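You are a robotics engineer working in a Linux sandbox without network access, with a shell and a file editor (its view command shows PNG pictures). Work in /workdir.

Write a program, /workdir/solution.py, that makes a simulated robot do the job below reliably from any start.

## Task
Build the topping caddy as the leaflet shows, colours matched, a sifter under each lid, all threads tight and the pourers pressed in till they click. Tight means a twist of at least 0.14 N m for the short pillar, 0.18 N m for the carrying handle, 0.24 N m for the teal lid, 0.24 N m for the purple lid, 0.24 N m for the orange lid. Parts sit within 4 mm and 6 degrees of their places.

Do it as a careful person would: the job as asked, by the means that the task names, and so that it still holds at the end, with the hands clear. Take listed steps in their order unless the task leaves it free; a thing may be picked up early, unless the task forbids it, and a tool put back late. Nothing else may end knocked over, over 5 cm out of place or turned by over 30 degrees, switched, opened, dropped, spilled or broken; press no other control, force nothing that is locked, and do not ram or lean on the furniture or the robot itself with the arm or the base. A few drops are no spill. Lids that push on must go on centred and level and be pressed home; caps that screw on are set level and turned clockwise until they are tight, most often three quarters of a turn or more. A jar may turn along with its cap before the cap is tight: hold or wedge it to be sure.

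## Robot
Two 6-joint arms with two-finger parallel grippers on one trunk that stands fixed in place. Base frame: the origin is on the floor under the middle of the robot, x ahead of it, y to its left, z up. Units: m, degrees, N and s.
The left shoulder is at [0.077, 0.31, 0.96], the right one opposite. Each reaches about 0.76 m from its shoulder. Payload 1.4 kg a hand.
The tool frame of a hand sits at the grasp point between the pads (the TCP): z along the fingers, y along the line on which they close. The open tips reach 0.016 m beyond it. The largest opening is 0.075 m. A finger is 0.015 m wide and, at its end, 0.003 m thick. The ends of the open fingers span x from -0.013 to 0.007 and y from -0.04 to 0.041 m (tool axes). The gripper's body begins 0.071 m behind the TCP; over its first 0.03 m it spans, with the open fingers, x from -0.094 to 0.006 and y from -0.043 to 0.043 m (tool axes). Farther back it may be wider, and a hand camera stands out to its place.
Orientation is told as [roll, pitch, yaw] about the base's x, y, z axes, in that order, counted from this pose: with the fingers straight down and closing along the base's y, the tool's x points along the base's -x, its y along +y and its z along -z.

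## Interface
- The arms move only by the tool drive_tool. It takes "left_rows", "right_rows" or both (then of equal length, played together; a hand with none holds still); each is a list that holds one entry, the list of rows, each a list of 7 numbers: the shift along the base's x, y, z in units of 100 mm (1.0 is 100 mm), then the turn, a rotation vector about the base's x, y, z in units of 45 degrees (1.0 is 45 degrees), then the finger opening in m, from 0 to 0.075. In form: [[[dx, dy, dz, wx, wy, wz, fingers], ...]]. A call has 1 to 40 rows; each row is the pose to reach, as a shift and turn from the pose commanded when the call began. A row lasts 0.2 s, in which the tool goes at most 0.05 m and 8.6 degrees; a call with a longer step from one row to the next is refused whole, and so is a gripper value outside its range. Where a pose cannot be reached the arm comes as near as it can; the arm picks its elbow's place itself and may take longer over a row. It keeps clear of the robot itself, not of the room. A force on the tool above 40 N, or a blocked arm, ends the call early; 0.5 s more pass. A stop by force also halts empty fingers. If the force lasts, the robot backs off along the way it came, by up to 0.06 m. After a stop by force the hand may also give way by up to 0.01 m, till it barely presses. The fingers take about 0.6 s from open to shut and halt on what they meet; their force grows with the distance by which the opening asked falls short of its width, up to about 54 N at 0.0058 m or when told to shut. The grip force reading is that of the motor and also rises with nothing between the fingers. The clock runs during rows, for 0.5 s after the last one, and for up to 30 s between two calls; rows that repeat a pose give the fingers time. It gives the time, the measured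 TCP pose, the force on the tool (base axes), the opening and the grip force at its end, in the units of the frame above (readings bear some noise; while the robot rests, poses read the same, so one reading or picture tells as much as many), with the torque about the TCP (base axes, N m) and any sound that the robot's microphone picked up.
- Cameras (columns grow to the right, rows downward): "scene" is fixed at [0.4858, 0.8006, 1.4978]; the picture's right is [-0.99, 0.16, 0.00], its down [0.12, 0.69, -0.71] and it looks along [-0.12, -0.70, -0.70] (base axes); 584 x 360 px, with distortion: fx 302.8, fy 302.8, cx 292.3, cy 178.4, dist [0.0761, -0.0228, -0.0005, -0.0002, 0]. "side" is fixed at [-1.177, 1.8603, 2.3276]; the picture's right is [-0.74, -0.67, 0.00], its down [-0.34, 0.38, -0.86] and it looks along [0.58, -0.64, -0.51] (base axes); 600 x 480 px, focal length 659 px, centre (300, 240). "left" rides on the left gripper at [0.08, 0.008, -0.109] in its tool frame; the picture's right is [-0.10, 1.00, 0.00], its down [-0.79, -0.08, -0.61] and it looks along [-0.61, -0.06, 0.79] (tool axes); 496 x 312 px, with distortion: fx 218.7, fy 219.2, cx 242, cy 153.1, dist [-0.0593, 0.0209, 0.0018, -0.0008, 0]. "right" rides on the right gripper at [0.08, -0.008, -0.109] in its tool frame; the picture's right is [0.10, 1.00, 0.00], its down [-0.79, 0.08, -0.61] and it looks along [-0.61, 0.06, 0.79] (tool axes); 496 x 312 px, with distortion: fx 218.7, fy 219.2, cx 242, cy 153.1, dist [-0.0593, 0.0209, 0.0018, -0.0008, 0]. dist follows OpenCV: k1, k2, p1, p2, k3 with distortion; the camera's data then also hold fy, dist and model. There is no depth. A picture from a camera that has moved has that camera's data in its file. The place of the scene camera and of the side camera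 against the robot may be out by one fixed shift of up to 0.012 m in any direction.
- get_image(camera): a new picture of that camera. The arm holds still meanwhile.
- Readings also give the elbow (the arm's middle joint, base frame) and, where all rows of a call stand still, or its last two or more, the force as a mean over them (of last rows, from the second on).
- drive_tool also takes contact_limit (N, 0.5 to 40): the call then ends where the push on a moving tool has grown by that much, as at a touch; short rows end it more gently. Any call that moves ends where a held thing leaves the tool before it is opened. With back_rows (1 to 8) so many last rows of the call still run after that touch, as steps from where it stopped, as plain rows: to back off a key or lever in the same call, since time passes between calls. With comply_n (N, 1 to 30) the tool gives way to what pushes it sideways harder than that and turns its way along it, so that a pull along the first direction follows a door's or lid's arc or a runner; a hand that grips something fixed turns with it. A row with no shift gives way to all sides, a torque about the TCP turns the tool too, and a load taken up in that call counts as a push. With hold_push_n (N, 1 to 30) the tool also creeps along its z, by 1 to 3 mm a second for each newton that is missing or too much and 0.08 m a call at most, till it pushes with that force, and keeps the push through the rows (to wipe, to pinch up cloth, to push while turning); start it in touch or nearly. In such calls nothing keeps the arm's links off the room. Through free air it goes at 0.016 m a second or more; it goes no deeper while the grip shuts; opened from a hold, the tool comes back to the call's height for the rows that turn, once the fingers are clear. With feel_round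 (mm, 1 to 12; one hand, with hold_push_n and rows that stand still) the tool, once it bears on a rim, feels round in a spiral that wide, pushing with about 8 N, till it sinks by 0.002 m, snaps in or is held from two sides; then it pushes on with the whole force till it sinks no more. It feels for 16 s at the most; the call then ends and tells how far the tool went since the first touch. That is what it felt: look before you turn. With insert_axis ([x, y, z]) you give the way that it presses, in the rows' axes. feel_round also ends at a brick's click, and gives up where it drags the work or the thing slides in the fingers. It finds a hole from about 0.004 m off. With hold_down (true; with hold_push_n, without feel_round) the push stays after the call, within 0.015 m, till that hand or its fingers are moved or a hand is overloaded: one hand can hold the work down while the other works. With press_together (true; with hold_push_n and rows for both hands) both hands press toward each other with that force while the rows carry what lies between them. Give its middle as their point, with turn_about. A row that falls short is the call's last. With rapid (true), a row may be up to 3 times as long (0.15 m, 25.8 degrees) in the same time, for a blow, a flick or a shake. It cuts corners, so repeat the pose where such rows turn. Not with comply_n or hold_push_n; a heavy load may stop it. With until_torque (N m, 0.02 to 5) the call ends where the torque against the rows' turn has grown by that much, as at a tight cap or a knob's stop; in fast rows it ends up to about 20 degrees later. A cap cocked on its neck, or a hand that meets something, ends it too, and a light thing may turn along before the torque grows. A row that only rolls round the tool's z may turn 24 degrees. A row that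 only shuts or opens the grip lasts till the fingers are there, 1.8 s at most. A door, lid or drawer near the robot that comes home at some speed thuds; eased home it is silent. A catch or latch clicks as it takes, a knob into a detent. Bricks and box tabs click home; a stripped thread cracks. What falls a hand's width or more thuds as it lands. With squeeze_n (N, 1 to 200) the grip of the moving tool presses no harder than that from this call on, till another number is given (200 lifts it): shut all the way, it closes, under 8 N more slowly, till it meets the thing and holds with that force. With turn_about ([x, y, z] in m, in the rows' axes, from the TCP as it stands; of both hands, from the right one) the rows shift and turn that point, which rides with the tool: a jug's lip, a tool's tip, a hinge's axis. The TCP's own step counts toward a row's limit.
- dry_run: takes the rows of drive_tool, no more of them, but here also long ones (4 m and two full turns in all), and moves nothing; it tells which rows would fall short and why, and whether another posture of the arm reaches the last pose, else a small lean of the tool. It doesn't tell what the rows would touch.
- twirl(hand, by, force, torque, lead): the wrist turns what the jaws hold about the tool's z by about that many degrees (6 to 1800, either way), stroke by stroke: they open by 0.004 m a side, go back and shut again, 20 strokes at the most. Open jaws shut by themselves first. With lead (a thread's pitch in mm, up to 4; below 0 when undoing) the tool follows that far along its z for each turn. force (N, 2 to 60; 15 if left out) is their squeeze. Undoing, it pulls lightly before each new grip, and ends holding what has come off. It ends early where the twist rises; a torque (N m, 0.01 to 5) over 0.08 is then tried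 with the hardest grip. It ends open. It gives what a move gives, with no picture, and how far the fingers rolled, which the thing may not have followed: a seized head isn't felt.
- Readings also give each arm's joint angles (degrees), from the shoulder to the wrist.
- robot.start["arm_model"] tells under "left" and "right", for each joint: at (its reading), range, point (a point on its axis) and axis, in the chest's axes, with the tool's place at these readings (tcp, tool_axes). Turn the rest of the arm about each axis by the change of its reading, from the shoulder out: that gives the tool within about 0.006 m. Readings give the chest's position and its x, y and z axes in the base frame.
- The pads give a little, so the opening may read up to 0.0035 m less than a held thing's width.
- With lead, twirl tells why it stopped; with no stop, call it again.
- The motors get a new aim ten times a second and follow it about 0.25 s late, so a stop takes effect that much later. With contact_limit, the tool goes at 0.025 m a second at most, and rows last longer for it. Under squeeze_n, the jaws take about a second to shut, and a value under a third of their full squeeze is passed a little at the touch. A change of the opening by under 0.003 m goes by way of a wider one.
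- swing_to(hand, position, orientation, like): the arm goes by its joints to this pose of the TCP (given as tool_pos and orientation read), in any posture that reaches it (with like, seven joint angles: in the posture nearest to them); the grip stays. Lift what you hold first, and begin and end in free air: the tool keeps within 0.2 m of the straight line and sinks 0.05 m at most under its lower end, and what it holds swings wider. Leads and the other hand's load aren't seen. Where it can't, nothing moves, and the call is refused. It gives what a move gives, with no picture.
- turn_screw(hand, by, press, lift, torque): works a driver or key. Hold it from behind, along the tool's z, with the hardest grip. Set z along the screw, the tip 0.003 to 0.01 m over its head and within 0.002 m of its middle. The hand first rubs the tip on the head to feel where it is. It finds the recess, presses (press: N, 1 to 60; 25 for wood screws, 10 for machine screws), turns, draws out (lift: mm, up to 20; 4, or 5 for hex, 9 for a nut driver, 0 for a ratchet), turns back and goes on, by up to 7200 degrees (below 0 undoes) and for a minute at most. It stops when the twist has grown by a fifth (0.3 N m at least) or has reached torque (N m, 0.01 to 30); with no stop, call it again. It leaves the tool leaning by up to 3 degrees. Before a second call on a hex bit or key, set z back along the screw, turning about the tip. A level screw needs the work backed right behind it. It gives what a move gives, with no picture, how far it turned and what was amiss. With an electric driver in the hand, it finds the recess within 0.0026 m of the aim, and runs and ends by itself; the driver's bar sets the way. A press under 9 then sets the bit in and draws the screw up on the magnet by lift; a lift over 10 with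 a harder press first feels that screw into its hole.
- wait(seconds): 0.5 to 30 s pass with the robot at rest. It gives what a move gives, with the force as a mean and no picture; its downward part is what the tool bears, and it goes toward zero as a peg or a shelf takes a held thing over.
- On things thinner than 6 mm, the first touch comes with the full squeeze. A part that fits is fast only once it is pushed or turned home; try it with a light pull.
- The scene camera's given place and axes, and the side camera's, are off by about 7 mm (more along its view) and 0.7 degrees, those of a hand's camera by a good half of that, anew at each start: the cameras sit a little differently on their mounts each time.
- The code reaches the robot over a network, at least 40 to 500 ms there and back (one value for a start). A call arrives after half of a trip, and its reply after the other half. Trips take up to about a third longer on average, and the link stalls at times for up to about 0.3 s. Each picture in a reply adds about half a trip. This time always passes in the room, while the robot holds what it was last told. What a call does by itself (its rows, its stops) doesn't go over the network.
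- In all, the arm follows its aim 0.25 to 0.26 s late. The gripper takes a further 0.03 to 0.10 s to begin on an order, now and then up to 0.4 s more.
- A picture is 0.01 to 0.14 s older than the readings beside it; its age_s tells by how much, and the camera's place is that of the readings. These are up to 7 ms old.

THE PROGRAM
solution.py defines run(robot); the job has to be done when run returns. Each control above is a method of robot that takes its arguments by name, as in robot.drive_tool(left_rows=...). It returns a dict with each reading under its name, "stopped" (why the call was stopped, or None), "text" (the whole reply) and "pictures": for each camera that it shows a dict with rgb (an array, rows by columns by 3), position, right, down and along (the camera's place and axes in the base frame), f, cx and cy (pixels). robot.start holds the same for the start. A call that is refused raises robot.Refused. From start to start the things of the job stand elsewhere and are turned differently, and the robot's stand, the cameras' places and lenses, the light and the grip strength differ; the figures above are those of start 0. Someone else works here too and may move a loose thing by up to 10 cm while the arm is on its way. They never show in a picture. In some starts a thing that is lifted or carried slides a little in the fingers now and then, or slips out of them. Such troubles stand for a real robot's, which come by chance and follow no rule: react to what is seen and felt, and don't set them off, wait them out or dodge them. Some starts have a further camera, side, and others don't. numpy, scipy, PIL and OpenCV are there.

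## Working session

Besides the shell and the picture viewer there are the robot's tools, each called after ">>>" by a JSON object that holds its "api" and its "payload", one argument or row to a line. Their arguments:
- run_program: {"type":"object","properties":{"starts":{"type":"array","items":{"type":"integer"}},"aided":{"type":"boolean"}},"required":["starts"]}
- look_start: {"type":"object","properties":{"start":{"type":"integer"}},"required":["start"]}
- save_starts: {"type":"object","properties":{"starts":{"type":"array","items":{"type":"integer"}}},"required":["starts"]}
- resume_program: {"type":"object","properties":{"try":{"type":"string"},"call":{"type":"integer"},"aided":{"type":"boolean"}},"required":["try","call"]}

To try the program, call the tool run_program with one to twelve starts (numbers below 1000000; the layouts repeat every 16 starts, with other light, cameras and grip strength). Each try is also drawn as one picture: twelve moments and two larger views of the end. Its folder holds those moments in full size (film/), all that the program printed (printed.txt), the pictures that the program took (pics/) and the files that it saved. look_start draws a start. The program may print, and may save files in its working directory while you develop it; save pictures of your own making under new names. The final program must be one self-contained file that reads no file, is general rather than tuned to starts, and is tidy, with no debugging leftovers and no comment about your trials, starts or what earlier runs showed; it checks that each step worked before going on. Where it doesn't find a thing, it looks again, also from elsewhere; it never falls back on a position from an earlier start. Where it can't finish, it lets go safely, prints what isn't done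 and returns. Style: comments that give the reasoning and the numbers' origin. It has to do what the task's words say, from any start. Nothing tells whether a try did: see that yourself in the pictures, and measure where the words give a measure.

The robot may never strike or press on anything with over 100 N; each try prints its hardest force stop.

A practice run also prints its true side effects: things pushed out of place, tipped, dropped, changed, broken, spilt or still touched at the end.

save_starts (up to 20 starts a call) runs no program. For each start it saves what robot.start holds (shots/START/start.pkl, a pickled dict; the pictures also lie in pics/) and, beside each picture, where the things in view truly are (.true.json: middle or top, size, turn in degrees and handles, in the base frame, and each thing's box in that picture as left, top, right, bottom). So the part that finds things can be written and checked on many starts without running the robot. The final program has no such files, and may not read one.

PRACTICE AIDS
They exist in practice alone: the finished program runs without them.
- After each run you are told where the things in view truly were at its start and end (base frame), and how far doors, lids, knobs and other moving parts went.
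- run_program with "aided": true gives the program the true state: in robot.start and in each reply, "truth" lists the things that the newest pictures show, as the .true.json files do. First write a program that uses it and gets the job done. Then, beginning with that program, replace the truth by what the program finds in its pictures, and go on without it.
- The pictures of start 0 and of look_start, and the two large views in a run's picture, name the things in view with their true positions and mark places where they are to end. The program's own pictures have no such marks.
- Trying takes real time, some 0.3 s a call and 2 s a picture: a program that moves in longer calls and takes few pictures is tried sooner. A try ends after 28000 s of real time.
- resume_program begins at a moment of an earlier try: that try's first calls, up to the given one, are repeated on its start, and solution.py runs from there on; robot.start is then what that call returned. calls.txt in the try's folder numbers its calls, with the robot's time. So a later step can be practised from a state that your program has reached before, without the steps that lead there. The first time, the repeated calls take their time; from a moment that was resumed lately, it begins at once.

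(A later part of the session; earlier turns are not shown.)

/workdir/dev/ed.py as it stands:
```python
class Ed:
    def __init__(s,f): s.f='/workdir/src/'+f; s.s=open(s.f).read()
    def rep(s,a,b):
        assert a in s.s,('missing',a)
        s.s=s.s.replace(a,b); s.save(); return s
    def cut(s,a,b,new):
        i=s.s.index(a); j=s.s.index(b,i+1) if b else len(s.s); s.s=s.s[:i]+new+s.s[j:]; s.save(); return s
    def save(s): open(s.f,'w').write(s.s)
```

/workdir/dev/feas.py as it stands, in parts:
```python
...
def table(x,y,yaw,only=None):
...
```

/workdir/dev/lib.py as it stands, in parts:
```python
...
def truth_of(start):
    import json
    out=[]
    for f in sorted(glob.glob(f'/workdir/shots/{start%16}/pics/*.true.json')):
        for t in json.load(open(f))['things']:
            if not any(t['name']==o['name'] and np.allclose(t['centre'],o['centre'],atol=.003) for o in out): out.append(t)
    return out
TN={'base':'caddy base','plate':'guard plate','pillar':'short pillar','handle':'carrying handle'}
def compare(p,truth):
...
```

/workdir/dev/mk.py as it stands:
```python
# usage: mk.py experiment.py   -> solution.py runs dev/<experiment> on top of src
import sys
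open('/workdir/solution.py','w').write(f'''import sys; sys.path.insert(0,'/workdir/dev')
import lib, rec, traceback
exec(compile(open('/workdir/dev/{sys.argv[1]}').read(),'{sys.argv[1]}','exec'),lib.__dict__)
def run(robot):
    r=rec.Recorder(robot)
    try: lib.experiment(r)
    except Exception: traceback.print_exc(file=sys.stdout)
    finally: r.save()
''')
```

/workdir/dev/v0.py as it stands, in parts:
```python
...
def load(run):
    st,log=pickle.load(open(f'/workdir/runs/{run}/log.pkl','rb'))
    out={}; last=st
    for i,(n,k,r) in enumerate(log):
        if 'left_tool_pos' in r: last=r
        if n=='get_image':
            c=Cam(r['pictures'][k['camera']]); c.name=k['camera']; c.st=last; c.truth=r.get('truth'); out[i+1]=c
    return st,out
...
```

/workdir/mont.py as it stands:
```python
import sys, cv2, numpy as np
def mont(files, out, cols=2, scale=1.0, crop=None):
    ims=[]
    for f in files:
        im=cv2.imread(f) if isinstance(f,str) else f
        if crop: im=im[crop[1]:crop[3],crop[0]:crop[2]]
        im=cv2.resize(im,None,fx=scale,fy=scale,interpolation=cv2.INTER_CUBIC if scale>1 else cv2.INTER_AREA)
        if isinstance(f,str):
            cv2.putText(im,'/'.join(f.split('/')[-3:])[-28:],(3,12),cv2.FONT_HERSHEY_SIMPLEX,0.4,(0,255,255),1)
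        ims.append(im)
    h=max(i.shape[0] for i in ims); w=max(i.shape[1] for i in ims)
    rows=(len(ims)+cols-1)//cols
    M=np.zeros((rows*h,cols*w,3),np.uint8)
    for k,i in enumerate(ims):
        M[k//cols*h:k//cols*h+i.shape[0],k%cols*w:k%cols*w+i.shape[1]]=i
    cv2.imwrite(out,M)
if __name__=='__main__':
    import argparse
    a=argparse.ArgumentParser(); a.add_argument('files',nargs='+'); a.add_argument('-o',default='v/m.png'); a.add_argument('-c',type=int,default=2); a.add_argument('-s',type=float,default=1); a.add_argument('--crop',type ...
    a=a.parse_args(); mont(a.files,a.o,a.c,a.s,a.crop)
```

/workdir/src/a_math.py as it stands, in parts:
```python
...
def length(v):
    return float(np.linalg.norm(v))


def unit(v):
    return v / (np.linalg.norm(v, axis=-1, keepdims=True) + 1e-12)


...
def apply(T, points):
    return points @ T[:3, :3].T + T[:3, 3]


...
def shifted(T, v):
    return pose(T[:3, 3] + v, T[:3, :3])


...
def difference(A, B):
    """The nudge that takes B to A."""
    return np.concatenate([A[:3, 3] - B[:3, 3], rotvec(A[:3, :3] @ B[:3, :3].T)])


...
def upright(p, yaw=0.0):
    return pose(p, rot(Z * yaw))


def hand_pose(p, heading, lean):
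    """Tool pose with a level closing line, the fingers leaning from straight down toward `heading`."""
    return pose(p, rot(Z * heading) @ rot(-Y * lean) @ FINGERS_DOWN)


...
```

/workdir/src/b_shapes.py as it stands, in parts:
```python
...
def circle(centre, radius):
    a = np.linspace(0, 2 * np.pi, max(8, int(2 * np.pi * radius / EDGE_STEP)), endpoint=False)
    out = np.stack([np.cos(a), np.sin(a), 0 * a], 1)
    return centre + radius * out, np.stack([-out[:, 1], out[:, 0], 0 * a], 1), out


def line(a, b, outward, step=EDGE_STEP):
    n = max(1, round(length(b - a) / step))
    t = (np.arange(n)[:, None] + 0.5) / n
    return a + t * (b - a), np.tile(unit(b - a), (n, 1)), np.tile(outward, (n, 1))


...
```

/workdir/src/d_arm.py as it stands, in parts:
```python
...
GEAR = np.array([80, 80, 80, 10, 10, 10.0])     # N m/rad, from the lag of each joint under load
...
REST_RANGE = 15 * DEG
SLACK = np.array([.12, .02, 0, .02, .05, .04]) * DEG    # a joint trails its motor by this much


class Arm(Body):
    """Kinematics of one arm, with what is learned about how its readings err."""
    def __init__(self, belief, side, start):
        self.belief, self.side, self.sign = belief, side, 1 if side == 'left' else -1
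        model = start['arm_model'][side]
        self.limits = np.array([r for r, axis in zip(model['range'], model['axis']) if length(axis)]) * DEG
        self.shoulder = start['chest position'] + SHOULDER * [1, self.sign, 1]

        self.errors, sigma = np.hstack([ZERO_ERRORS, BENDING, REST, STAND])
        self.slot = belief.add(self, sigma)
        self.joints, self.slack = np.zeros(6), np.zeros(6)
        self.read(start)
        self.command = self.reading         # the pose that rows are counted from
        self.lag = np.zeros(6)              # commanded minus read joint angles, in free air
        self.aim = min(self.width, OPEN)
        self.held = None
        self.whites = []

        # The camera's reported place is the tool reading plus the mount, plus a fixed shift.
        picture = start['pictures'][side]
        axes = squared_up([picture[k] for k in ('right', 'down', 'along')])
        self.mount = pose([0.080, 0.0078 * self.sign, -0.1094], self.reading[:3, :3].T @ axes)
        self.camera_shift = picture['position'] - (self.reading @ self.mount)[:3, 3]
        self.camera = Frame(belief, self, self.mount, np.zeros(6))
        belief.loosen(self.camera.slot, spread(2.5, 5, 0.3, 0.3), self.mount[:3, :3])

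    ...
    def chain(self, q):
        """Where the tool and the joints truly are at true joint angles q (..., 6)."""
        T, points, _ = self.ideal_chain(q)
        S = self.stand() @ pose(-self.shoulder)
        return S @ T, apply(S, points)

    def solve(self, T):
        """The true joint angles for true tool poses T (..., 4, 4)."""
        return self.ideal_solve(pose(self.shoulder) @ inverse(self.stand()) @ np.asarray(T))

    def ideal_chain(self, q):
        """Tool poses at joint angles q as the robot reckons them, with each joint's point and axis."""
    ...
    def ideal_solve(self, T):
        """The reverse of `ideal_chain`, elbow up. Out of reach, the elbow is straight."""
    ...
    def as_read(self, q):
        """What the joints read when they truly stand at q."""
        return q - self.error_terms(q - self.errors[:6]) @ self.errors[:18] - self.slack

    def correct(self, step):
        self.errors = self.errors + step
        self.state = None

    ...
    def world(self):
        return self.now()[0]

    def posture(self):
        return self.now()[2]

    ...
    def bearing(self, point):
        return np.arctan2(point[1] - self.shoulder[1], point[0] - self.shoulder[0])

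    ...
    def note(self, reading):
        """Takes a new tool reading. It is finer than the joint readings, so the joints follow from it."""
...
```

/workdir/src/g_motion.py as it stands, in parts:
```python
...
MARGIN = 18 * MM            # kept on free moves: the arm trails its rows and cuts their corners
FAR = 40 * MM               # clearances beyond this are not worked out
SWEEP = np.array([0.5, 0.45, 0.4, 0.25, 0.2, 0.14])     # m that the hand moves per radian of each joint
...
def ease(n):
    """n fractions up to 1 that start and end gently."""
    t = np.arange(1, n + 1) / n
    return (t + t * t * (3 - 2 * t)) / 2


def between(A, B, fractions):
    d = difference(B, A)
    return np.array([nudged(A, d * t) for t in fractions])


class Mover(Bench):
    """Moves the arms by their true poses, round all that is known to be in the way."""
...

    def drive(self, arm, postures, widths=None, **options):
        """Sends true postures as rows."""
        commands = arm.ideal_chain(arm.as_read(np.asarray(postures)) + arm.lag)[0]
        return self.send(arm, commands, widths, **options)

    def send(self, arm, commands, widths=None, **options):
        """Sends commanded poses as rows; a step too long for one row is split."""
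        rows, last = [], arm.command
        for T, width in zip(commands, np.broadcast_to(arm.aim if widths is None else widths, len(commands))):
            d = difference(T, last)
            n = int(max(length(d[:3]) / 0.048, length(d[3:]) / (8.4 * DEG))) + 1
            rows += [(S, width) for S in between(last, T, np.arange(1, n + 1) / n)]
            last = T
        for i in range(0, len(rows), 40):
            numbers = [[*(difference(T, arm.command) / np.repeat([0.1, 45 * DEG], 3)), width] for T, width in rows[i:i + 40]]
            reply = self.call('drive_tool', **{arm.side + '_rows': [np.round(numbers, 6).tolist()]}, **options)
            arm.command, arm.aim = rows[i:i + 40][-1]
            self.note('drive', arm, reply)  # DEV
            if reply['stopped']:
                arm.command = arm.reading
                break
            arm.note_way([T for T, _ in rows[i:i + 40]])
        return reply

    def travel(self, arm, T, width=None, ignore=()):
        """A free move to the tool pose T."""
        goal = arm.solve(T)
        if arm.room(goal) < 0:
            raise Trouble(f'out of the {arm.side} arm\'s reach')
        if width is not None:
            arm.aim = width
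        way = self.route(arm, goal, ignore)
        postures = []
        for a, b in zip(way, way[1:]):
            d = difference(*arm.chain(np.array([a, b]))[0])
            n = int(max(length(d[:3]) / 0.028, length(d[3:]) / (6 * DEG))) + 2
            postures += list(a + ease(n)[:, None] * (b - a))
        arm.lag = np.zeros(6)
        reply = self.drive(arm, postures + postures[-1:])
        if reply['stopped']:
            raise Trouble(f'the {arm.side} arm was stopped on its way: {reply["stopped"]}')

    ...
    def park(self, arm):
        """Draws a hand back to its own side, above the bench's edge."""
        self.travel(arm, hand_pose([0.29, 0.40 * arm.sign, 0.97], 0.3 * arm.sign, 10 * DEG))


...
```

```bash
cd /workdir/dev; cat > feas2.py <<'E'
from feas import *
for a in sys.argv[1:]: table(*map(float,a.split(',')),only=('cruet','pourer','shaker','lid','handle'))
E
(time python3 feas2.py 0.48,0.04,-120 0.48,0.04,-150 > /tmp/a.txt) 2>&1 | grep real & python3 feas2.py 0.48,0.04,-180 0.45,0.0,-90 > /tmp/b.txt; wait; cat /tmp/a.txt /tmp/b.txt
```

```text
real	0m5.647s
base 0.48 0.04 -120.0
handle          l122  .  . 11 15 15 15 15 15 14 r122  .  .  .  9 11 13 15 15 14
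green cruet     l86   .  .  .  9 11  7  4  4  3 l133  .  .  .  8 11 10  7  8  7 r86   .  .  .  .  1  .  1  1  1 r133  .  .  .  .  .  3  1  2  4
red cruet       l86   .  .  .  .  .  .  .  .  . l133  .  .  .  .  .  .  .  .  . r86   .  .  .  .  .  .  2  2  1 r133  .  .  .  .  .  1  3  5  5
yellow cruet    l86   .  .  .  7  6  6  4  3  3 l133  .  .  .  6 11  8  6  7  7 r86   1  7 14 15 15 15 12 11  9 r133  .  . 13 15 15 14 14 14 13
green pourer    l33   .  .  .  9 11 13  9  8  6 r33   .  .  .  .  .  7  2  2  2
red pourer      l33   .  .  .  5  .  .  .  .  . r33   .  .  .  .  2  4  4  6  5
yellow pourer   l33   .  .  .  7  9 13  6  7  7 r33   .  . 15 15 15 15 14 14 13
orange shaker   l72   5  6 13 18 15 15 13 13  . r72   7  5 14 17 18 18 14 14  .
purple shaker   l72   1  .  .  .  .  6  9  8  . r72   .  .  .  .  .  2  2  2  .
teal shaker     l72   7  7 14 19 16 14 10 10  . r72   .  .  .  .  4  2  1  1  .
orange lid      l21   6  7 12 16 17 15 14 11  8 r21   9  8 11 15 18 18 15 15 13
purple lid      l21   .  .  .  .  5 10 14  9  3 r21   .  .  .  .  3  5  7  4  1
teal lid        l21   8  9 12 18 16 15 14 10  7 r21   .  .  .  .  6  4  5  1  .
base 0.48 0.04 -150.0
handle          l122  .  . 11 15 15 15 15 15 14 r122  .  .  .  9 11 13 15 15 14
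green cruet     l86   .  .  .  3  5  3  1  .  . l133  .  .  .  .  9  5  4  4  4 r86   .  .  .  .  3  4  3  4  4 r133  .  .  .  .  3  5  4  5  5
red cruet       l86   .  .  1  .  .  .  .  .  . l133  .  .  .  .  .  .  .  1  2 r86   .  .  .  .  .  3  5  5  4 r133  .  .  .  .  2  5  7  8  8
yellow cruet    l86   1  . 10 10 10 10  6  6  5 l133  .  .  9 11 15 11 10 10 10 r86   8  9 15 15 19 17 16 15 13 r133  7 16 17 17 17 17 17 15 14
green pourer    l33   .  .  .  .  7 11  5  4  4 r33   .  .  .  .  5  9  5  5  5
red pourer      l33   .  .  .  5  .  .  2  2  2 r33   .  .  .  5  6  8  8  9  8
yellow pourer   l33   .  . 11 15 14 15 10 10 10 r33   9 21 19 17 17 17 17 15 14
orange shaker   l72   9  8 16 19 20 19 17 15  . r72   2  6  8 11 14 13 11 10  .
purple shaker   l72   3  .  .  .  .  5  7  7  . r72   .  .  .  .  .  .  .  .  .
teal shaker     l72   .  7 12 15 11 10  7  5  . r72   .  .  .  .  .  1  .  .  .
orange lid      l21   9 10 13 17 19 18 17 13  8 r21   6  7  8 10 15 14 12 11  9
purple lid      l21   3  .  .  .  5 10 12  7  3 r21   .  .  .  .  .  2  4  2  .
teal lid        l21   .  9 11 13 14 11 11  6  4 r21   .  .  .  .  3  1  2  .  .
base 0.48 0.04 -180.0
handle          l122  .  . 11 15 15 15 15 15 14 r122  .  .  .  9 11 13 15 15 14
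green cruet     l86   .  .  .  .  7  .  .  .  1 l133  .  .  .  .  7  3  4  4  4 r86   .  .  .  7  8  7  7  8  7 r133  .  .  .  .  9  7  8  8  8
red cruet       l86   .  .  .  .  .  .  1  2  . l133  .  .  .  .  .  1  3  4  5 r86   .  .  .  .  .  6  9  8  7 r133  .  .  .  5  7  8 10 11 11
yellow cruet    l86   4  6 14 14 14 13 10 10  8 l133  2 14 17 16 17 14 14 13 13 r86   9  9 16 15 17 16 16 15 13 r133 11 18 19 17 17 17 17 15 14
green pourer    l33   .  .  .  .  6 11  4  3  3 r33   .  .  .  .  9 11  9  8  8
red pourer      l33   .  .  1  6  3  4  4  5  5 r33   .  .  2 10 11 11 11 12 11
yellow pourer   l33   7 19 18 17 17 17 14 13 13 r33  13 23 19 19 17 17 17 15 14
orange shaker   l72   7  8 14 18 19 19 15 14  . r72   .  .  6  8 10 10  6  6  .
purple shaker   l72   4  .  .  .  .  4  4  4  . r72   .  .  .  .  .  .  .  .  .
teal shaker     l72   .  .  6 10  8  6  3  3  . r72   .  .  .  .  .  .  .  .  .
orange lid      l21   9 10 13 16 19 19 17 15  8 r21   .  .  5  7 11 11  8  7  6
purple lid      l21   6  3  .  .  5  7  9  6  1 r21   .  .  .  .  .  .  .  2  .
teal lid        l21   .  .  7 10 11  7  7  3  1 r21   .  .  .  .  1  .  .  .  .
base 0.45 0.0 -90.0
handle          l122  .  . 13 15 15 15 15 15 14 r122  .  . 13 15 15 15 15 15 14
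green cruet     l86   . 11 12 13 13 11  9  7  6 l133  .  . 13 14 15 11 11 11 10 r86   .  .  .  2  6  3  .  .  . r133  .  .  .  .  9  4  3  3  4
red cruet       l86   .  .  1  .  .  .  .  .  . l133  .  .  .  .  .  .  1  2  . r86   .  .  .  .  .  .  .  .  . r133  .  .  .  .  .  .  1  2  2
yellow cruet    l86   .  .  .  1  2  3  .  .  . l133  .  .  .  .  9  4  3  3  3 r86   .  7 12 11 11 11  9  7  6 r133  .  . 13 14 15 11 11 11 10
green pourer    l33   .  . 15 15 15 15 11 11 10 r33   .  .  .  .  7 11  4  3  4
red pourer      l33   .  .  .  5  1  2  2  1  1 r33   .  .  .  5  1  2  2  3  2
yellow pourer   l33   .  .  .  .  6  9  3  3  4 r33   .  . 15 15 15 15 11 11 10
orange shaker   l72   2  . 11 13 11 11 10  8  . r72  10  9 17 19 20 19 17 15  .
purple shaker   l72   3  .  .  .  .  6  9  7  . r72   3  .  .  .  .  5  6  6  .
teal shaker     l72  10  9 17 19 20 17 14 13  . r72   2  . 11 13 11  9  6  5  .
orange lid      l21   2  .  9 12 13 10 10  7  4 r21   9 10 13 16 19 19 17 13  8
purple lid      l21   3  1  .  .  5 10 11  7  3 r21   3  1  .  .  5 10 11  6  3
teal lid        l21   9 10 13 16 19 19 17 12  7 r21   2  .  9 12 13 10 10  5  4
```

```bash
cd /workdir/dev; cat > lay.py <<'E'
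from lib import *
ims=[]
for s in range(16):
    im=np.full((330,480,3),255,np.uint8)
    def px(x,y): return (int(240-y*400),int(330-(x-0.1)*450*400/450))
    cv2.line(im,px(.3,-.6),px(.3,.6),(0,0,0),1)
    T=truth_of(s)
    for t in T:
        x,y,_=t['centre']; n=t['name']
        col={'red':(0,0,255),'green':(0,160,0),'yellow':(0,200,220),'orange':(0,120,255),'purple':(160,0,160),'teal':(160,160,0)}.get(n.split()[0],(90,90,90))
        if t['size'][0]>.2:
            c=apply(upright([x,y,0],t['yaw']*DEG),np.c_[BOARD,np.zeros(4)]*MM); cv2.polylines(im,[np.array([px(*p[:2]) for p in c])],True,col,1)
        else: cv2.circle(im,px(x,y),int(t['size'][0]*200),col,-1 if 'cruet' in n or 'shaker' in n else 1)
    for y in(.3,-.3): cv2.circle(im,px(.11,y),4,(0,0,0),-1)
    b=[t for t in T if t['name']=='caddy base'][0]
    cv2.putText(im,f"{s}: {b['centre'][0]} {b['centre'][1]} {b['yaw']}",(5,50),0,.5,(0,0,0),1)
    ims.append(im[30:270,20:460])
mont(ims,'/workdir/v/a.png',4,1)
E
rm -f ../v/*.png; python3 lay.py
```

```text
(no output)
```

View /workdir/v/a.png

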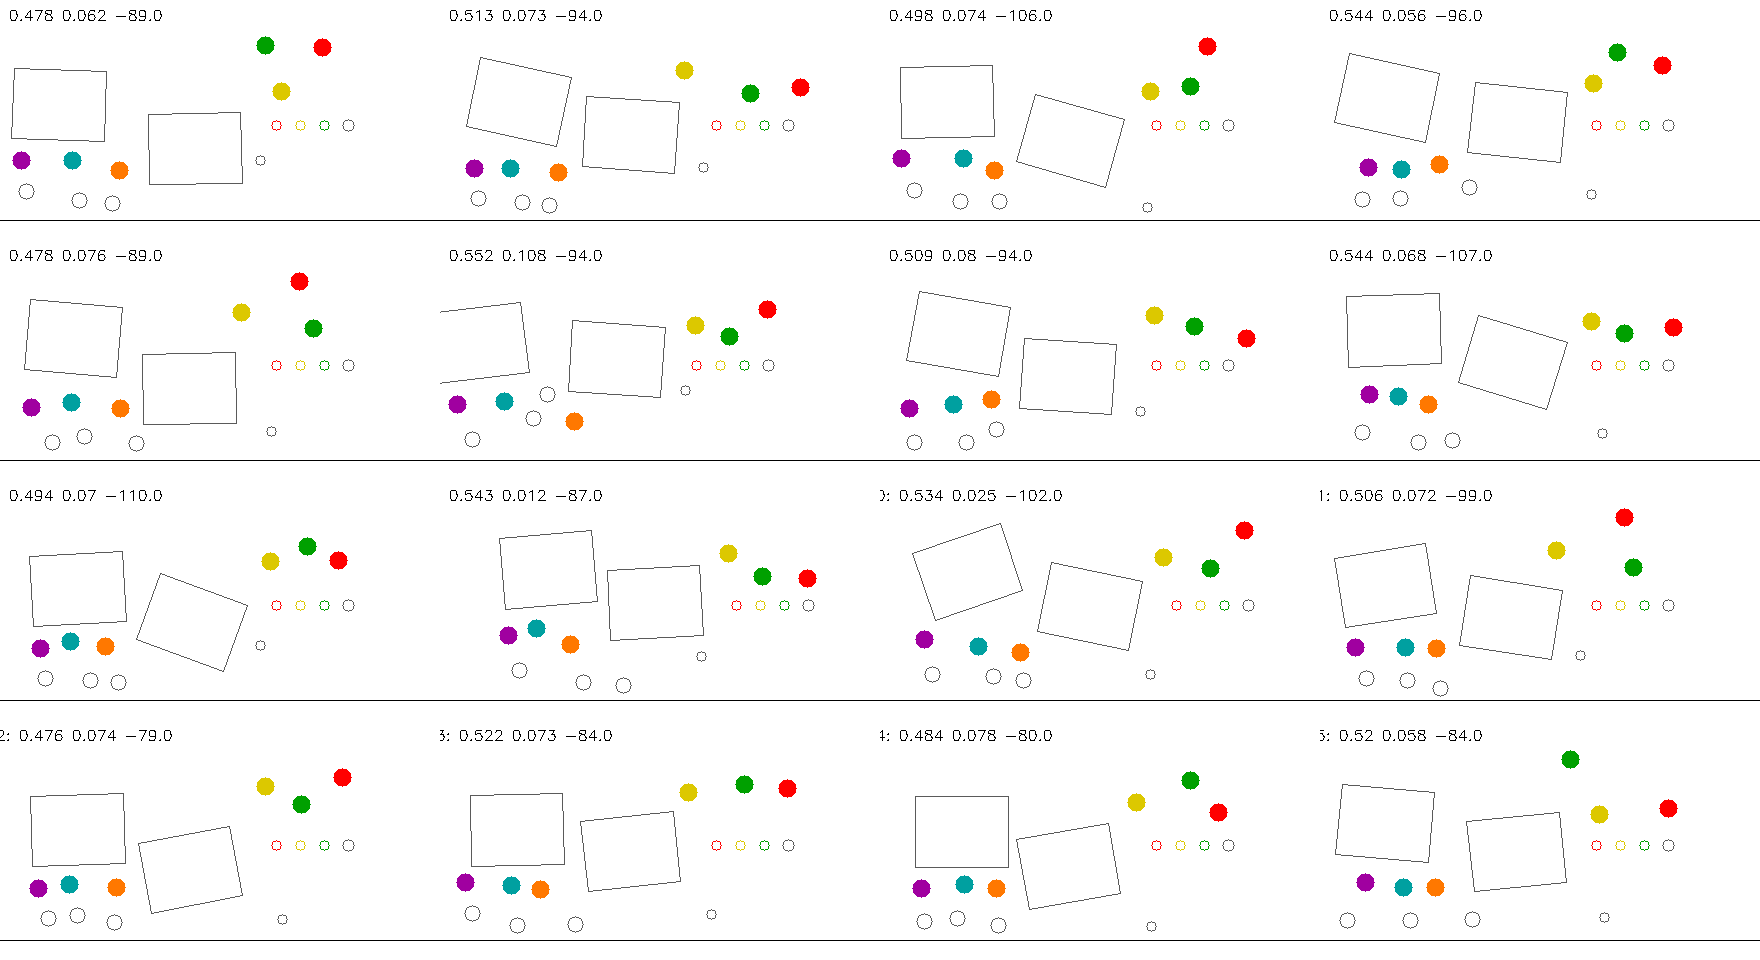

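```bash
cd /workdir; cat runs/005_start0/printed.txt | head -40; cat runs/005_start0/calls.txt | head -20; python3 - <<'E'
import pickle
st,log=pickle.load(open('runs/006_start0/log.pkl','rb'))
n,k,r=log[2]
print(n,list(r.keys())); print(r['text'])
print(st['arm_model']['left']['range'])
E
```

```text
tgo err [ 0.8  0.1 -0.3] t=3.8 left [0.4018, 0.0912, 0.9049] [-0.2, -14.0, -60.6] F [-1.1, 1.2, -0.2] T [0.03, -0.05, 0.04] w 0.0747 0.1 q [31.5, 26.9, 0.0, 87.4, 53.5, 83.0, -28.3] None
0 1 [[1.7, -1.1, -0.6], [2.5, -1.0, -0.4], [3.2, -1.2, -0.2], [4.0, -1.5, -0.2], [4.9, -1.9, 0.7], [6.2, -2.0, 0.4], [7.1, -2.1, 0.2], [8.2, -1.2, 0.2]] [-1.2, 0.4, -0.1] [-0.04 -0.13 -0.08]
0 -1 [[0.0, 0.0, 0.0], [-0.9, -0.2, -0.8], [-0.9, -0.2, -0.8], [-2.8, 0.5, -3.1], [-4.0, 0.8, -2.6], [-4.6, 0.8, -2.7], [-5.9, 1.3, -3.4], [-6.6, 0.8, -3.3]] [1.3, -0.8, 0.4] [ 0.29  0.5  -0.17]
1 1 [[0.1, 1.3, 0.0], [-1.1, 1.6, 0.0], [-1.0, 3.1, 0.4], [-1.1, 2.8, 0.2], [-1.4, 4.3, 0.3], [-0.8, 5.4, 0.3], [-0.8, 6.3, 0.5], [-0.9, 7.8, 0.8]] [3.0, -1.3, 1.8] [ 0.05 -0.08  0.22]
1 -1 [[-0.4, -0.8, -0.6], [-0.7, -1.2, -0.5], [-0.7, -1.9, -0.2], [-0.1, -2.8, 0.7], [0.8, -3.6, 1.4], [0.6, -4.8, 2.4], [0.5, -6.0, 2.0], [0.9, -6.8, 1.9]] [-0.9, 1.1, 0.5] [-0.48 -0.16 -0.32]
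2 1 [[0.0, 0.0, 0.0], [-0.7, -1.3, 1.7], [-0.2, -1.3, 2.3], [-0.7, -1.0, 2.6], [-0.1, -0.6, 3.7], [-0.3, -1.0, 4.4], [-0.7, -1.1, 5.3], [-0.9, -0.8, 5.5]] [-1.2, 0.6, -1.6] [0.17 0.32 0.05]
2 -1 [[0.9, -1.1, 1.6], [1.5, -0.4, 1.0], [0.9, -0.2, -0.6], [0.9, -0.2, -0.6], [0.9, 0.5, -2.4], [0.3, -0.2, -2.3], [0.6, -0.4, -2.4], [-0.2, -0.6, -5.2]] [-4.8, 3.7, 0.1] [-0.13 -0.18  0.02]
wait [0.2 0.4 0.1] [-1.2, 0.2, 0.5]
wait [0.2 0.4 0.1] [-0.5, 0.0, 1.1]
wait [0.2 0.4 0.1] [-0.1, 0.2, 1.1]
tgo err [ 0.6 -0.4  1.1] t=64.7 left [0.3969, 0.0506, 0.8159] [0.9, -4.1, -90.2] F [-0.3, 0.3, -0.4] T [0.01, 0.06, -0.01] w 0.04 0.0 q [40.1, 42.7, 0.0, 83.3, 50.7, 87.5, -49.9] None
tgo err [ 0.9 -0.9 -0.8] t=67.6 left [0.3976, 0.0498, 0.7754] [1.0, -3.9, -90.6] F [-0.3, 0.1, 1.2] T [0.01, 0.04, 0.02] w 0.04 0.0 q [40.2, 46.9, 0.0, 85.8, 44.0, 87.7, -50.3] None
 t=70.8 left [0.3932, 0.0516, 0.7728] [0.3, -3.4, -90.3] F [-1.0, 0.2, 0.6] T [-0.01, -0.03, 0.11] w 0.0109 32.9 q [40.4, 47.1, 0.0, 86.2, 44.3, 87.6, -49.9] None
   truth caddy base [0.479, 0.062, 0.757] -90.0 0
 t=73.2 left [0.3912, 0.012, 0.7734] [-0.6, 1.9, -87.1] F [-1.7, 6.5, 0.9] T [0.13, 0.03, 0.35] w 0.011 32.5 q [45.2, 57.4, 0.0, 67.2, 57.1, 90.9, -41.9] None
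   truth caddy base [0.479, 0.032, 0.757] -86.0 0
 t=75.1 left [0.3939, -0.0054, 0.7745] [1.2, -0.4, -78.3] F [1.4, 0.4, 1.7] T [0.13, 0.0, -0.41] w 0.011 33.1 q [45.7, 58.9, 0.0, 63.7, 56.4, 90.8, -32.6] None
   truth caddy base [0.481, 0.024, 0.757] -79.0 0
 t=77.0 left [0.4017, -0.0028, 0.7739] [-2.0, -0.3, -86.7] F [-5.3, 5.2, 5.2] T [-0.01, 0.06, 0.61] w 0.0116 35.0 q [44.6, 61.4, 0.0, 59.1, 60.7, 88.3, -42.1] None
   truth caddy base [0.487, 0.019, 0.757] -83.0 0
   truth caddy base [0.487, 0.019, 0.757] -83.0 0
1 2.7 s drive_tool
2 3.8 s drive_tool
3 4.9 s drive_tool
4 6.0 s drive_tool
5 7.1 s drive_tool
6 8.2 s drive_tool
7 9.3 s drive_tool
8 10.4 s drive_tool
9 11.6 s drive_tool
10 12.7 s drive_tool
11 13.8 s drive_tool
12 14.9 s drive_tool
13 16.0 s drive_tool
14 17.1 s drive_tool
15 18.2 s drive_tool
16 19.3 s drive_tool
17 20.3 s drive_tool
18 21.4 s drive_tool
19 22.5 s drive_tool
20 23.7 s drive_tool
drive_tool ['stopped', 'text', 'time_s', 'left_tool_pos', 'left_orientation', 'left_wrist_force', 'left_ft_torque', 'left_grip_width', 'left_gripper_force', 'left_joint angles', 'left_elbow', 'right_tool_pos', 'right_orientation', 'right_wrist_force', 'right_ft_torque', 'right_grip_width', 'right_gripper_force', 'right_joint angles', 'right_elbow', "left joints allow a turn about the tool's z of", 'chest position', 'chest axes', 'truth', 'pictures']
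time_s: 8.4
left_tool_pos: [0.4349, 0.0775, 0.9629]
left_orientation: [0.0, -19.9, -29.5]
left_wrist_force: [2.0, -1.5, 1.7]
left_ft_torque: [0.07, 0.07, 0.06]
left_grip_width: 0.0747
left_gripper_force: 0.1
left_joint angles: [30.7, 27.9, 0.0, 73.4, 58.8, 90.5, 1.2]
left_elbow: [0.182, 0.2264, 1.1934]
right_tool_pos: [0.29, -0.4013, 0.9698]
right_orientation: [0.0, -9.8, -17.1]
right_wrist_force: [0.3, -0.7, 0.3]
right_ft_torque: [-0.01, -0.01, 0.02]
right_grip_width: 0.0749
right_gripper_force: 0.0
right_joint angles: [-23.4, -4.0, 0.0, 109.8, 64.4, 88.9, -6.2]
right_elbow: [0.0608, -0.3004, 1.2236]
left joints allow a turn about the tool's z of: [120.0, -120.0]
chest position: [0.0, 0.0001, 0.9601]
chest axes: [[1.0, 0.0, 0.0], [0.0, 1.0, 0.0], [0.0, 0.0, 1.0]]
[[-148.0, 173.0], [-88.0, 118.0], [0.0, 0.0], [2.0, 175.0], [-88.0, 88.0], [2.0, 178.0], [-118.0, 118.0]]
```

```bash
cd /workdir/dev; cat > e1.py <<'E'
from ed import Ed
Ed('d_arm.py').rep('''SLACK = np.array([.12, .02, 0, .02, .05, .04]) * DEG    # a joint trails its motor by this much
''','''SLACK = np.array([.12, .02, 0, .02, .05, .04]) * DEG    # a joint trails its motor by this much
FRICTION = np.array([.11, .25, .15, .12, .13, .15]) * DEG   # and the motor trails its command by this much
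TURNOVER = 0.03 * DEG       # a smaller step back is not worth reversing a joint for
''').rep('''        self.lag = np.zeros(6)              # commanded minus read joint angles, in free air
''','''        self.sense = np.zeros(6)            # from -1 to 1, the way that each joint last moved
        self.sag = np.zeros(6)              # how far the joints hang off their command, friction and load aside
        self.load = 0.0                     # the weight (N) that the hand bears
''').rep('''    def correct(self, step):
        self.errors = self.errors + step
''','''    def springs(self, q):
        """How far the joints at postures q give way per unit of force and torque about the TCP."""
        T, points, axes = self.chain(q)[0], *self.ideal_chain(q)[1:]
        return np.concatenate([np.cross(axes, T[..., None, :3, 3] - points), axes], -1) / GEAR[:, None]

    def commands(self, postures, wrench):
        """The poses to command so that the arm passes these true postures while the tool exerts `wrench`."""
        senses = []
        for step in np.diff(postures, axis=0, prepend=self.posture()[None]):
            self.sense = np.clip(self.sense + step / TURNOVER, -1, 1)
            senses.append(self.sense)
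        lead = (self.springs(postures) @ (wrench + np.r_[Z * self.load, 0, 0, 0])[..., None])[..., 0]
        return self.ideal_chain(self.as_read(postures) + self.slack + self.sag + (FRICTION + SLACK) * senses + lead)[0]

    def strain(self):
        """How far the joints are held back from their command by something other than friction and load."""
        return (self.ideal_solve(self.command) - self.joints - self.sag - FRICTION * self.sense
                - self.springs(self.posture())[:, 2] * self.load)

    def wrench(self):
        """The force and torque that the tool exerts: the joints are springs, and finer gauges than the force reading."""
        return np.linalg.solve(self.springs(self.posture()), self.strain())

    def correct(self, step):
        self.errors = self.errors + step
''')
Ed('g_motion.py').cut('    def drive(self','    def send(','''    def drive(self, arm, postures, widths=None, wrench=None, **options):
        """Sends true postures as rows. Without a `wrench` to exert the hand is in free air, and its sag is learned."""
        reply = self.send(arm, arm.commands(np.asarray(postures), np.zeros(6) if wrench is None else wrench), widths, **options)
        if wrench is None and not reply['stopped']:
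            arm.sag = arm.sag + arm.strain()
        return reply

    def glide(self, arm, T, speed=0.06, **options):
        """A straight move to the tool pose T, at about `speed` (m/s)."""
        d = difference(T, arm.world())
        n = int(max(length(d[:3]), 0.12 * length(d[3:])) / (speed * ROW)) + 1
        return self.drive(arm, arm.solve(between(arm.world(), T, np.r_[ease(n), 1])), **options)

    def settle(self, arm, T, tolerance=0.6 * MM):
        """Brings the tool to T in free air. Friction leaves each move a little short, so it takes a few."""
        for _ in range(4):
            d = difference(T, arm.world())
            self.note('settle', arm, d)  # DEV
            if length(d[:3]) < tolerance and length(d[3:]) < tolerance / 0.1:
                break
            self.glide(arm, T)

''').rep('''        arm.lag = np.zeros(6)
''','').rep('''FAR = 40 * MM ''','''ROW = 0.2                   # seconds that a row lasts
FAR = 40 * MM ''')
E
python3 e1.py
cat > x2.py <<'E'
def experiment(r):
    b=Mover(r); rng=np.random.default_rng(1); rec=[]
    for arm in b.arms: b.park(arm)
    for arm in b.arms:
        for k in range(4):
            P=np.array([rng.uniform(.36,.46),arm.sign*rng.uniform(.05,.2),.93])
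            T=hand_pose(P,arm.bearing(P)+rng.uniform(-40,40)*DEG,rng.uniform(25,60)*DEG)
            b.travel(arm,T); print(arm.side,'travel',(difference(T,arm.world())/np.repeat([MM,DEG],3)).round(2),'sag',(arm.sag/DEG).round(2))
            for size in(0,0,1,0,2,0,.6,0,5,0,20,0,0):
                T=shifted(T,unit(rng.normal(size=3))*size*MM)
                s0,j0,c0=arm.sense.copy(),arm.joints.copy(),arm.ideal_solve(arm.command)
                b.glide(arm,T); d=difference(T,arm.world()); print('%g:%.1f/%.2f'%(size,length(d[:3])/MM,length(d[3:])/DEG),end='  ')
                rec.append((arm.side,k,s0,j0,c0,arm.sense.copy(),arm.joints.copy(),arm.ideal_solve(arm.command)))
            print()
        b.park(arm)
    pickle.dump(rec,open('rec.pkl','wb'))
E
python3 mk.py x2.py; python3 -c "
from lib import *
st=pickle.load(open('/workdir/shots/0/start.pkl','rb'))
class F: start=st
b=Mover(F()); a=b.left; print(a.commands(np.array([a.posture()]*2),np.zeros(6))[0]-a.command, a.wrench())"
```

```text
[[ 0.     0.001  0.001  0.   ]
 [ 0.001  0.    -0.    -0.001]
 [-0.001 -0.    -0.     0.   ]
 [ 0.     0.     0.     0.   ]] [-0.  0. -0.  0.  0. -0.]
```

>>> {"api": "run_program", "payload": {
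  "starts": [0,3]
}}

```text
start 0: the program ran to its end; ended at 172 s after 116 calls; force stops 0; side effects: none; picture: runs/007_start0/film.png
truly, at the start (base frame, m): caddy base middle [0.478, 0.062, 0.757], turned -89.0 degrees; guard plate middle [0.588, 0.402, 0.751], turned -92.0 degrees; green cruet middle [0.737, -0.113, 0.807], turned -141.0 degrees; red cruet middle [0.732, -0.255, 0.807], turned -139.0 degrees; yellow cruet middle [0.621, -0.153, 0.807], turned -144.0 degrees; teal shaker middle [0.45, 0.37, 0.784], turned -65.0 degrees; sifter insert middle [0.342, 0.268, 0.749], turned -85.0 degrees; purple shaker middle [0.449, 0.497, 0.784], turned -83.0 degrees; sifter insert middle [0.349, 0.351, 0.749], turned -70.0 degrees; orange shaker middle [0.423, 0.251, 0.784], turned -62.0 degrees; sifter insert middle [0.371, 0.483, 0.749], turned -46.0 degrees; short pillar middle [0.449, -0.102, 0.768], turned -113.0 degrees; carrying handle middle [0.535, -0.32, 0.813], turned -90.0 degrees; green pourer middle [0.535, -0.26, 0.776], turned -90.0 degrees; red pourer middle [0.535, -0.14, 0.776], turned -90.0 degrees; yellow pourer middle [0.535, -0.2, 0.776], turned -90.0 degrees
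truly, at the end (base frame, m): caddy base middle [0.478, 0.062, 0.757], turned -89.0 degrees; guard plate middle [0.588, 0.402, 0.751], turned -92.0 degrees; green cruet middle [0.737, -0.113, 0.807], turned -141.0 degrees; red cruet middle [0.732, -0.255, 0.807], turned -139.0 degrees; yellow cruet middle [0.621, -0.153, 0.807], turned -144.0 degrees; teal shaker middle [0.45, 0.37, 0.784], turned -65.0 degrees; sifter insert middle [0.342, 0.268, 0.749], turned -85.0 degrees; purple shaker middle [0.449, 0.497, 0.784], turned -83.0 degrees; sifter insert middle [0.349, 0.351, 0.749], turned -70.0 degrees; orange shaker middle [0.423, 0.251, 0.784], turned -62.0 degrees; sifter insert middle [0.371, 0.483, 0.749], turned -46.0 degrees; short pillar middle [0.449, -0.102, 0.768], turned -113.0 degrees; carrying handle middle [0.535, -0.32, 0.813], turned -90.0 degrees; green pourer middle [0.535, -0.26, 0.776], turned -90.0 degrees; red pourer middle [0.535, -0.14, 0.776], turned -90.0 degrees; yellow pourer middle [0.535, -0.2, 0.776], turned -90.0 degrees
left travel [ 2.01  0.29 -0.54 -0.23 -0.   -0.06] sag [-0.16  0.68 -0.42 -0.17 -0.24  0.02]
0:1.7/0.33  0:1.0/0.21  1:1.3/0.24  0:1.3/0.43  2:1.3/0.42  0:0.5/0.27  0.6:0.8/0.38  0:1.3/0.28  5:0.5/0.23  0:0.9/0.44  20:1.5/0.39  0:0.7/0.28  0:1.0/0.60  
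left travel [ 1.51  1.85 -0.12  0.2   0.15 -0.27] sag [-0.26  0.21 -0.31  0.4  -0.32 -0.27]
0:0.8/0.44  0:1.3/0.20  1:0.9/0.45  0:0.7/0.50  2:2.0/0.52  0:2.3/0.60  0.6:2.0/0.32  0:1.7/0.19  5:1.3/0.30  0:1.2/0.11  20:1.4/0.27  0:0.7/0.39  0:1.1/0.32  
left travel [-1.19  1.59 -1.62  0.35  0.34 -0.07] sag [-0.05 -0.08 -0.07  0.48 -0.16 -0.31]
0:0.9/0.41  0:0.9/0.16  1:0.2/0.26  0:1.8/0.30  2:0.6/0.49  0:0.9/0.29  0.6:0.8/0.19  0:0.6/0.19  5:2.2/0.23  0:1.4/0.25  20:1.5/0.11  0:0.8/0.24  0:0.7/0.45  
left travel [ 0.94 -0.41 -1.16  0.2   0.06  0.24] sag [ 0.17  0.17 -0.34  0.39  0.21  0.34]
0:0.8/0.38  0:1.4/0.23  1:1.0/0.15  0:1.9/0.50  2:1.8/0.40  0:0.8/0.27  0.6:0.6/0.29  0:0.6/0.24  5:0.8/0.23  0:0.4/0.14  20:0.9/0.40  0:1.5/0.43  0:0.6/0.26  
right travel [ 1.8   1.1  -0.45 -0.11 -0.34  0.07] sag [ 0.04  0.24  0.13 -0.65  0.16 -0.11]
0:1.3/0.33  0:0.5/0.09  1:0.7/0.12  0:0.9/0.13  2:1.1/0.11  0:1.0/0.20  0.6:0.5/0.34  0:1.2/0.31  5:2.6/0.45  0:2.8/0.47  20:1.8/0.12  0:1.2/0.21  0:0.8/0.24  
right travel [ 0.09  1.04 -0.39  0.12  0.21  0.18] sag [ 0.12  0.16 -0.34  0.15  0.07  0.09]
0:0.2/0.18  0:1.3/0.19  1:0.5/0.14  0:0.7/0.23  2:0.8/0.28  0:0.1/0.24  0.6:0.9/0.39  0:2.1/0.33  5:0.6/0.30  0:0.5/0.36  20:1.4/0.25  0:1.3/0.23  0:1.4/0.14  
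right travel [ 0.25 -0.13  1.29 -0.18 -0.07  0.15] sag [ 0.03 -0.05 -0.31  0.35  0.16  0.  ]
0:2.2/0.44  0:1.9/0.39  1:0.4/0.25  0:1.4/0.39  2:1.0/0.31  0:0.9/0.31  0.6:1.3/0.49  0:0.4/0.25  5:0.4/0.33  0:0.3/0.10  20:2.4/0.29  0:0.8/0.29  0:1.2/0.31  
right travel [-0.14 -0.31 -1.55  0.09  0.51  0.15] sag [-0.08  0.35 -0.36  0.08 -0.2   0.01]
0:0.7/0.17  0:1.1/0.26  1:0.9/0.14  0:1.0/0.10  2:0.7/0.22  0:0.8/0.41  0.6:1.0/0.23  0:0.3/0.31  5:1.1/0.14  0:1.2/0.11  20:0.3/0.21  0:1.4/0.46  0:1.0/0.27

start 3: the program ran to its end; ended at 138 s after 116 calls; force stops 0; side effects: none; picture: runs/007_start3/film.png
truly, at the start (base frame, m): caddy base middle [0.544, 0.056, 0.757], turned -96.0 degrees; guard plate middle [0.605, 0.382, 0.751], turned -102.0 degrees; green cruet middle [0.719, -0.193, 0.807], turned -79.0 degrees; red cruet middle [0.686, -0.305, 0.807], turned -125.0 degrees; yellow cruet middle [0.641, -0.134, 0.807], turned -110.0 degrees; teal shaker middle [0.427, 0.346, 0.784], turned -64.0 degrees; sifter insert middle [0.381, 0.177, 0.749], turned -104.0 degrees; purple shaker middle [0.431, 0.43, 0.784], turned -56.0 degrees; sifter insert middle [0.353, 0.35, 0.749], turned -70.0 degrees; orange shaker middle [0.44, 0.252, 0.784], turned -34.0 degrees; sifter insert middle [0.352, 0.443, 0.749], turned -52.0 degrees; short pillar middle [0.363, -0.129, 0.768], turned -117.0 degrees; carrying handle middle [0.535, -0.32, 0.813], turned -90.0 degrees; green pourer middle [0.535, -0.26, 0.776], turned -90.0 degrees; red pourer middle [0.535, -0.14, 0.776], turned -90.0 degrees; yellow pourer middle [0.535, -0.2, 0.776], turned -90.0 degrees
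truly, at the end (base frame, m): caddy base middle [0.544, 0.056, 0.757], turned -96.0 degrees; guard plate middle [0.605, 0.382, 0.751], turned -102.0 degrees; green cruet middle [0.719, -0.193, 0.807], turned -79.0 degrees; red cruet middle [0.686, -0.305, 0.807], turned -125.0 degrees; yellow cruet middle [0.641, -0.134, 0.807], turned -110.0 degrees; teal shaker middle [0.427, 0.346, 0.784], turned -64.0 degrees; sifter insert middle [0.381, 0.177, 0.749], turned -104.0 degrees; purple shaker middle [0.431, 0.43, 0.784], turned -56.0 degrees; sifter insert middle [0.353, 0.35, 0.749], turned -70.0 degrees; orange shaker middle [0.44, 0.252, 0.784], turned -34.0 degrees; sifter insert middle [0.352, 0.443, 0.749], turned -52.0 degrees; short pillar middle [0.363, -0.129, 0.768], turned -117.0 degrees; carrying handle middle [0.535, -0.32, 0.813], turned -90.0 degrees; green pourer middle [0.535, -0.26, 0.776], turned -90.0 degrees; red pourer middle [0.535, -0.14, 0.776], turned -90.0 degrees; yellow pourer middle [0.535, -0.2, 0.776], turned -90.0 degrees
left travel [ 0.5  -1.41  1.26 -0.25 -0.26 -0.1 ] sag [ 0.09  0.15 -0.08 -0.27  0.03  0.35]
0:0.7/0.26  0:0.9/0.15  1:1.0/0.31  0:1.1/0.26  2:1.8/0.52  0:0.4/0.46  0.6:2.7/0.57  0:2.4/0.52  5:1.3/0.22  0:1.2/0.32  20:1.7/0.53  0:1.4/0.38  0:0.5/0.23  
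left travel [-0.18  1.35 -0.82  0.12  0.28  0.38] sag [ 0.06 -0.01  0.08  0.13  0.28  0.14]
0:0.9/0.47  0:0.8/0.22  1:0.7/0.21  0:1.4/0.53  2:1.8/0.47  0:2.2/0.48  0.6:1.3/0.34  0:1.8/0.38  5:0.6/0.21  0:0.4/0.24  20:0.5/0.30  0:0.3/0.38  0:1.1/0.41  
left travel [-0.2  -0.51 -0.84  0.15  0.41 -0.09] sag [ 0.13  0.31 -0.24  0.09  0.04  0.07]
0:1.5/0.32  0:1.2/0.19  1:0.7/0.22  0:0.5/0.04  2:1.0/0.11  0:1.1/0.22  0.6:1.0/0.35  0:1.3/0.09  5:0.7/0.13  0:1.1/0.24  20:1.1/0.47  0:0.8/0.31  0:0.4/0.48  
left travel [-0.66 -0.11  0.12  0.16  0.12  0.25] sag [ 0.19 -0.06 -0.08  0.18  0.17  0.23]
0:1.3/0.18  0:1.1/0.36  1:2.2/0.20  0:1.6/0.21  2:1.8/0.18  0:0.5/0.34  0.6:0.5/0.25  0:0.6/0.15  5:1.0/0.43  0:0.5/0.39  20:1.2/0.27  0:0.8/0.38  0:0.1/0.24  
right travel [ 2.66 -0.69  3.07  0.02 -0.25  0.02] sag [ 0.04 -0.15 -0.4   0.34  0.   -0.05]
0:0.3/0.09  0:2.6/0.28  1:2.9/0.38  0:2.7/0.29  2:2.4/0.36  0:3.3/0.47  0.6:1.4/0.37  0:2.2/0.35  5:1.5/0.30  0:1.0/0.46  20:0.3/0.17  0:0.5/0.16  0:0.4/0.26  
right travel [-0.61 -0.36  0.13  0.18  0.09  0.22] sag [-0.04  0.02 -0.03 -0.08 -0.15 -0.13]
0:1.1/0.13  0:0.7/0.09  1:3.5/0.30  0:1.8/0.15  2:0.3/0.06  0:0.7/0.08  0.6:0.1/0.09  0:1.2/0.38  5:1.6/0.07  0:1.0/0.07  20:2.7/0.24  0:0.5/0.24  0:1.5/0.40  
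right travel [ 0.95 -1.13  1.7  -0.17 -0.08 -0.16] sag [ 0.08 -0.01 -0.12  0.02  0.28  0.18]
0:0.9/0.16  0:0.9/0.15  1:1.2/0.29  0:0.7/0.31  2:1.1/0.27  0:0.5/0.09  0.6:2.5/0.36  0:2.1/0.28  5:1.2/0.14  0:0.8/0.24  20:1.3/0.34  0:1.5/0.63  0:0.4/0.22  
right travel [-0.55  0.89 -1.45  0.05  0.31  0.16] sag [ 0.1   0.01  0.04 -0.26 -0.25  0.06]
0:1.3/0.10  0:0.8/0.23  1:1.1/0.39  0:1.4/0.38  2:0.9/0.33  0:0.8/0.23  0.6:1.1/0.20  0:1.8/0.37  5:3.1/0.43  0:1.8/0.30  20:1.3/0.29  0:0.4/0.23  0:1.7/0.27
```

```bash
cd /workdir/dev; cat > an1.py <<'E'
from lib import *
import matplotlib; matplotlib.use('Agg'); import matplotlib.pyplot as plt
R=pickle.load(open('/workdir/runs/007_start0/rec.pkl','rb'))
f,ax=plt.subplots(6,1,figsize=(18,14))
for j in range(6):
    for g in range(5):
        r=R[g*13:g*13+13]; z=r[0][3][j]; x=np.arange(14)+g*15
        c=np.array([r[0][4][j]]+[a[7][j] for a in r]); q=np.array([z]+[a[6][j] for a in r])
        ax[j].plot(x[:11],(c-z)[:11]/DEG,'r.-',x[:11],(q-z)[:11]/DEG,'b.-')
    ax[j].grid()
plt.tight_layout(); plt.savefig('/workdir/v/a.png',dpi=80)
E
rm -f ../v/*.png; python3 an1.py
```

```text
Traceback (most recent call last):
  File "/workdir/dev/an1.py", line 2, in <module>
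    import matplotlib; matplotlib.use('Agg'); import matplotlib.pyplot as plt
    ^^^^^^^^^^^^^^^^^
ModuleNotFoundError: No module named 'matplotlib'
```

View /workdir/v/a.png

```text
The path /workdir/v/a.png does not exist. Please provide a valid path.
```

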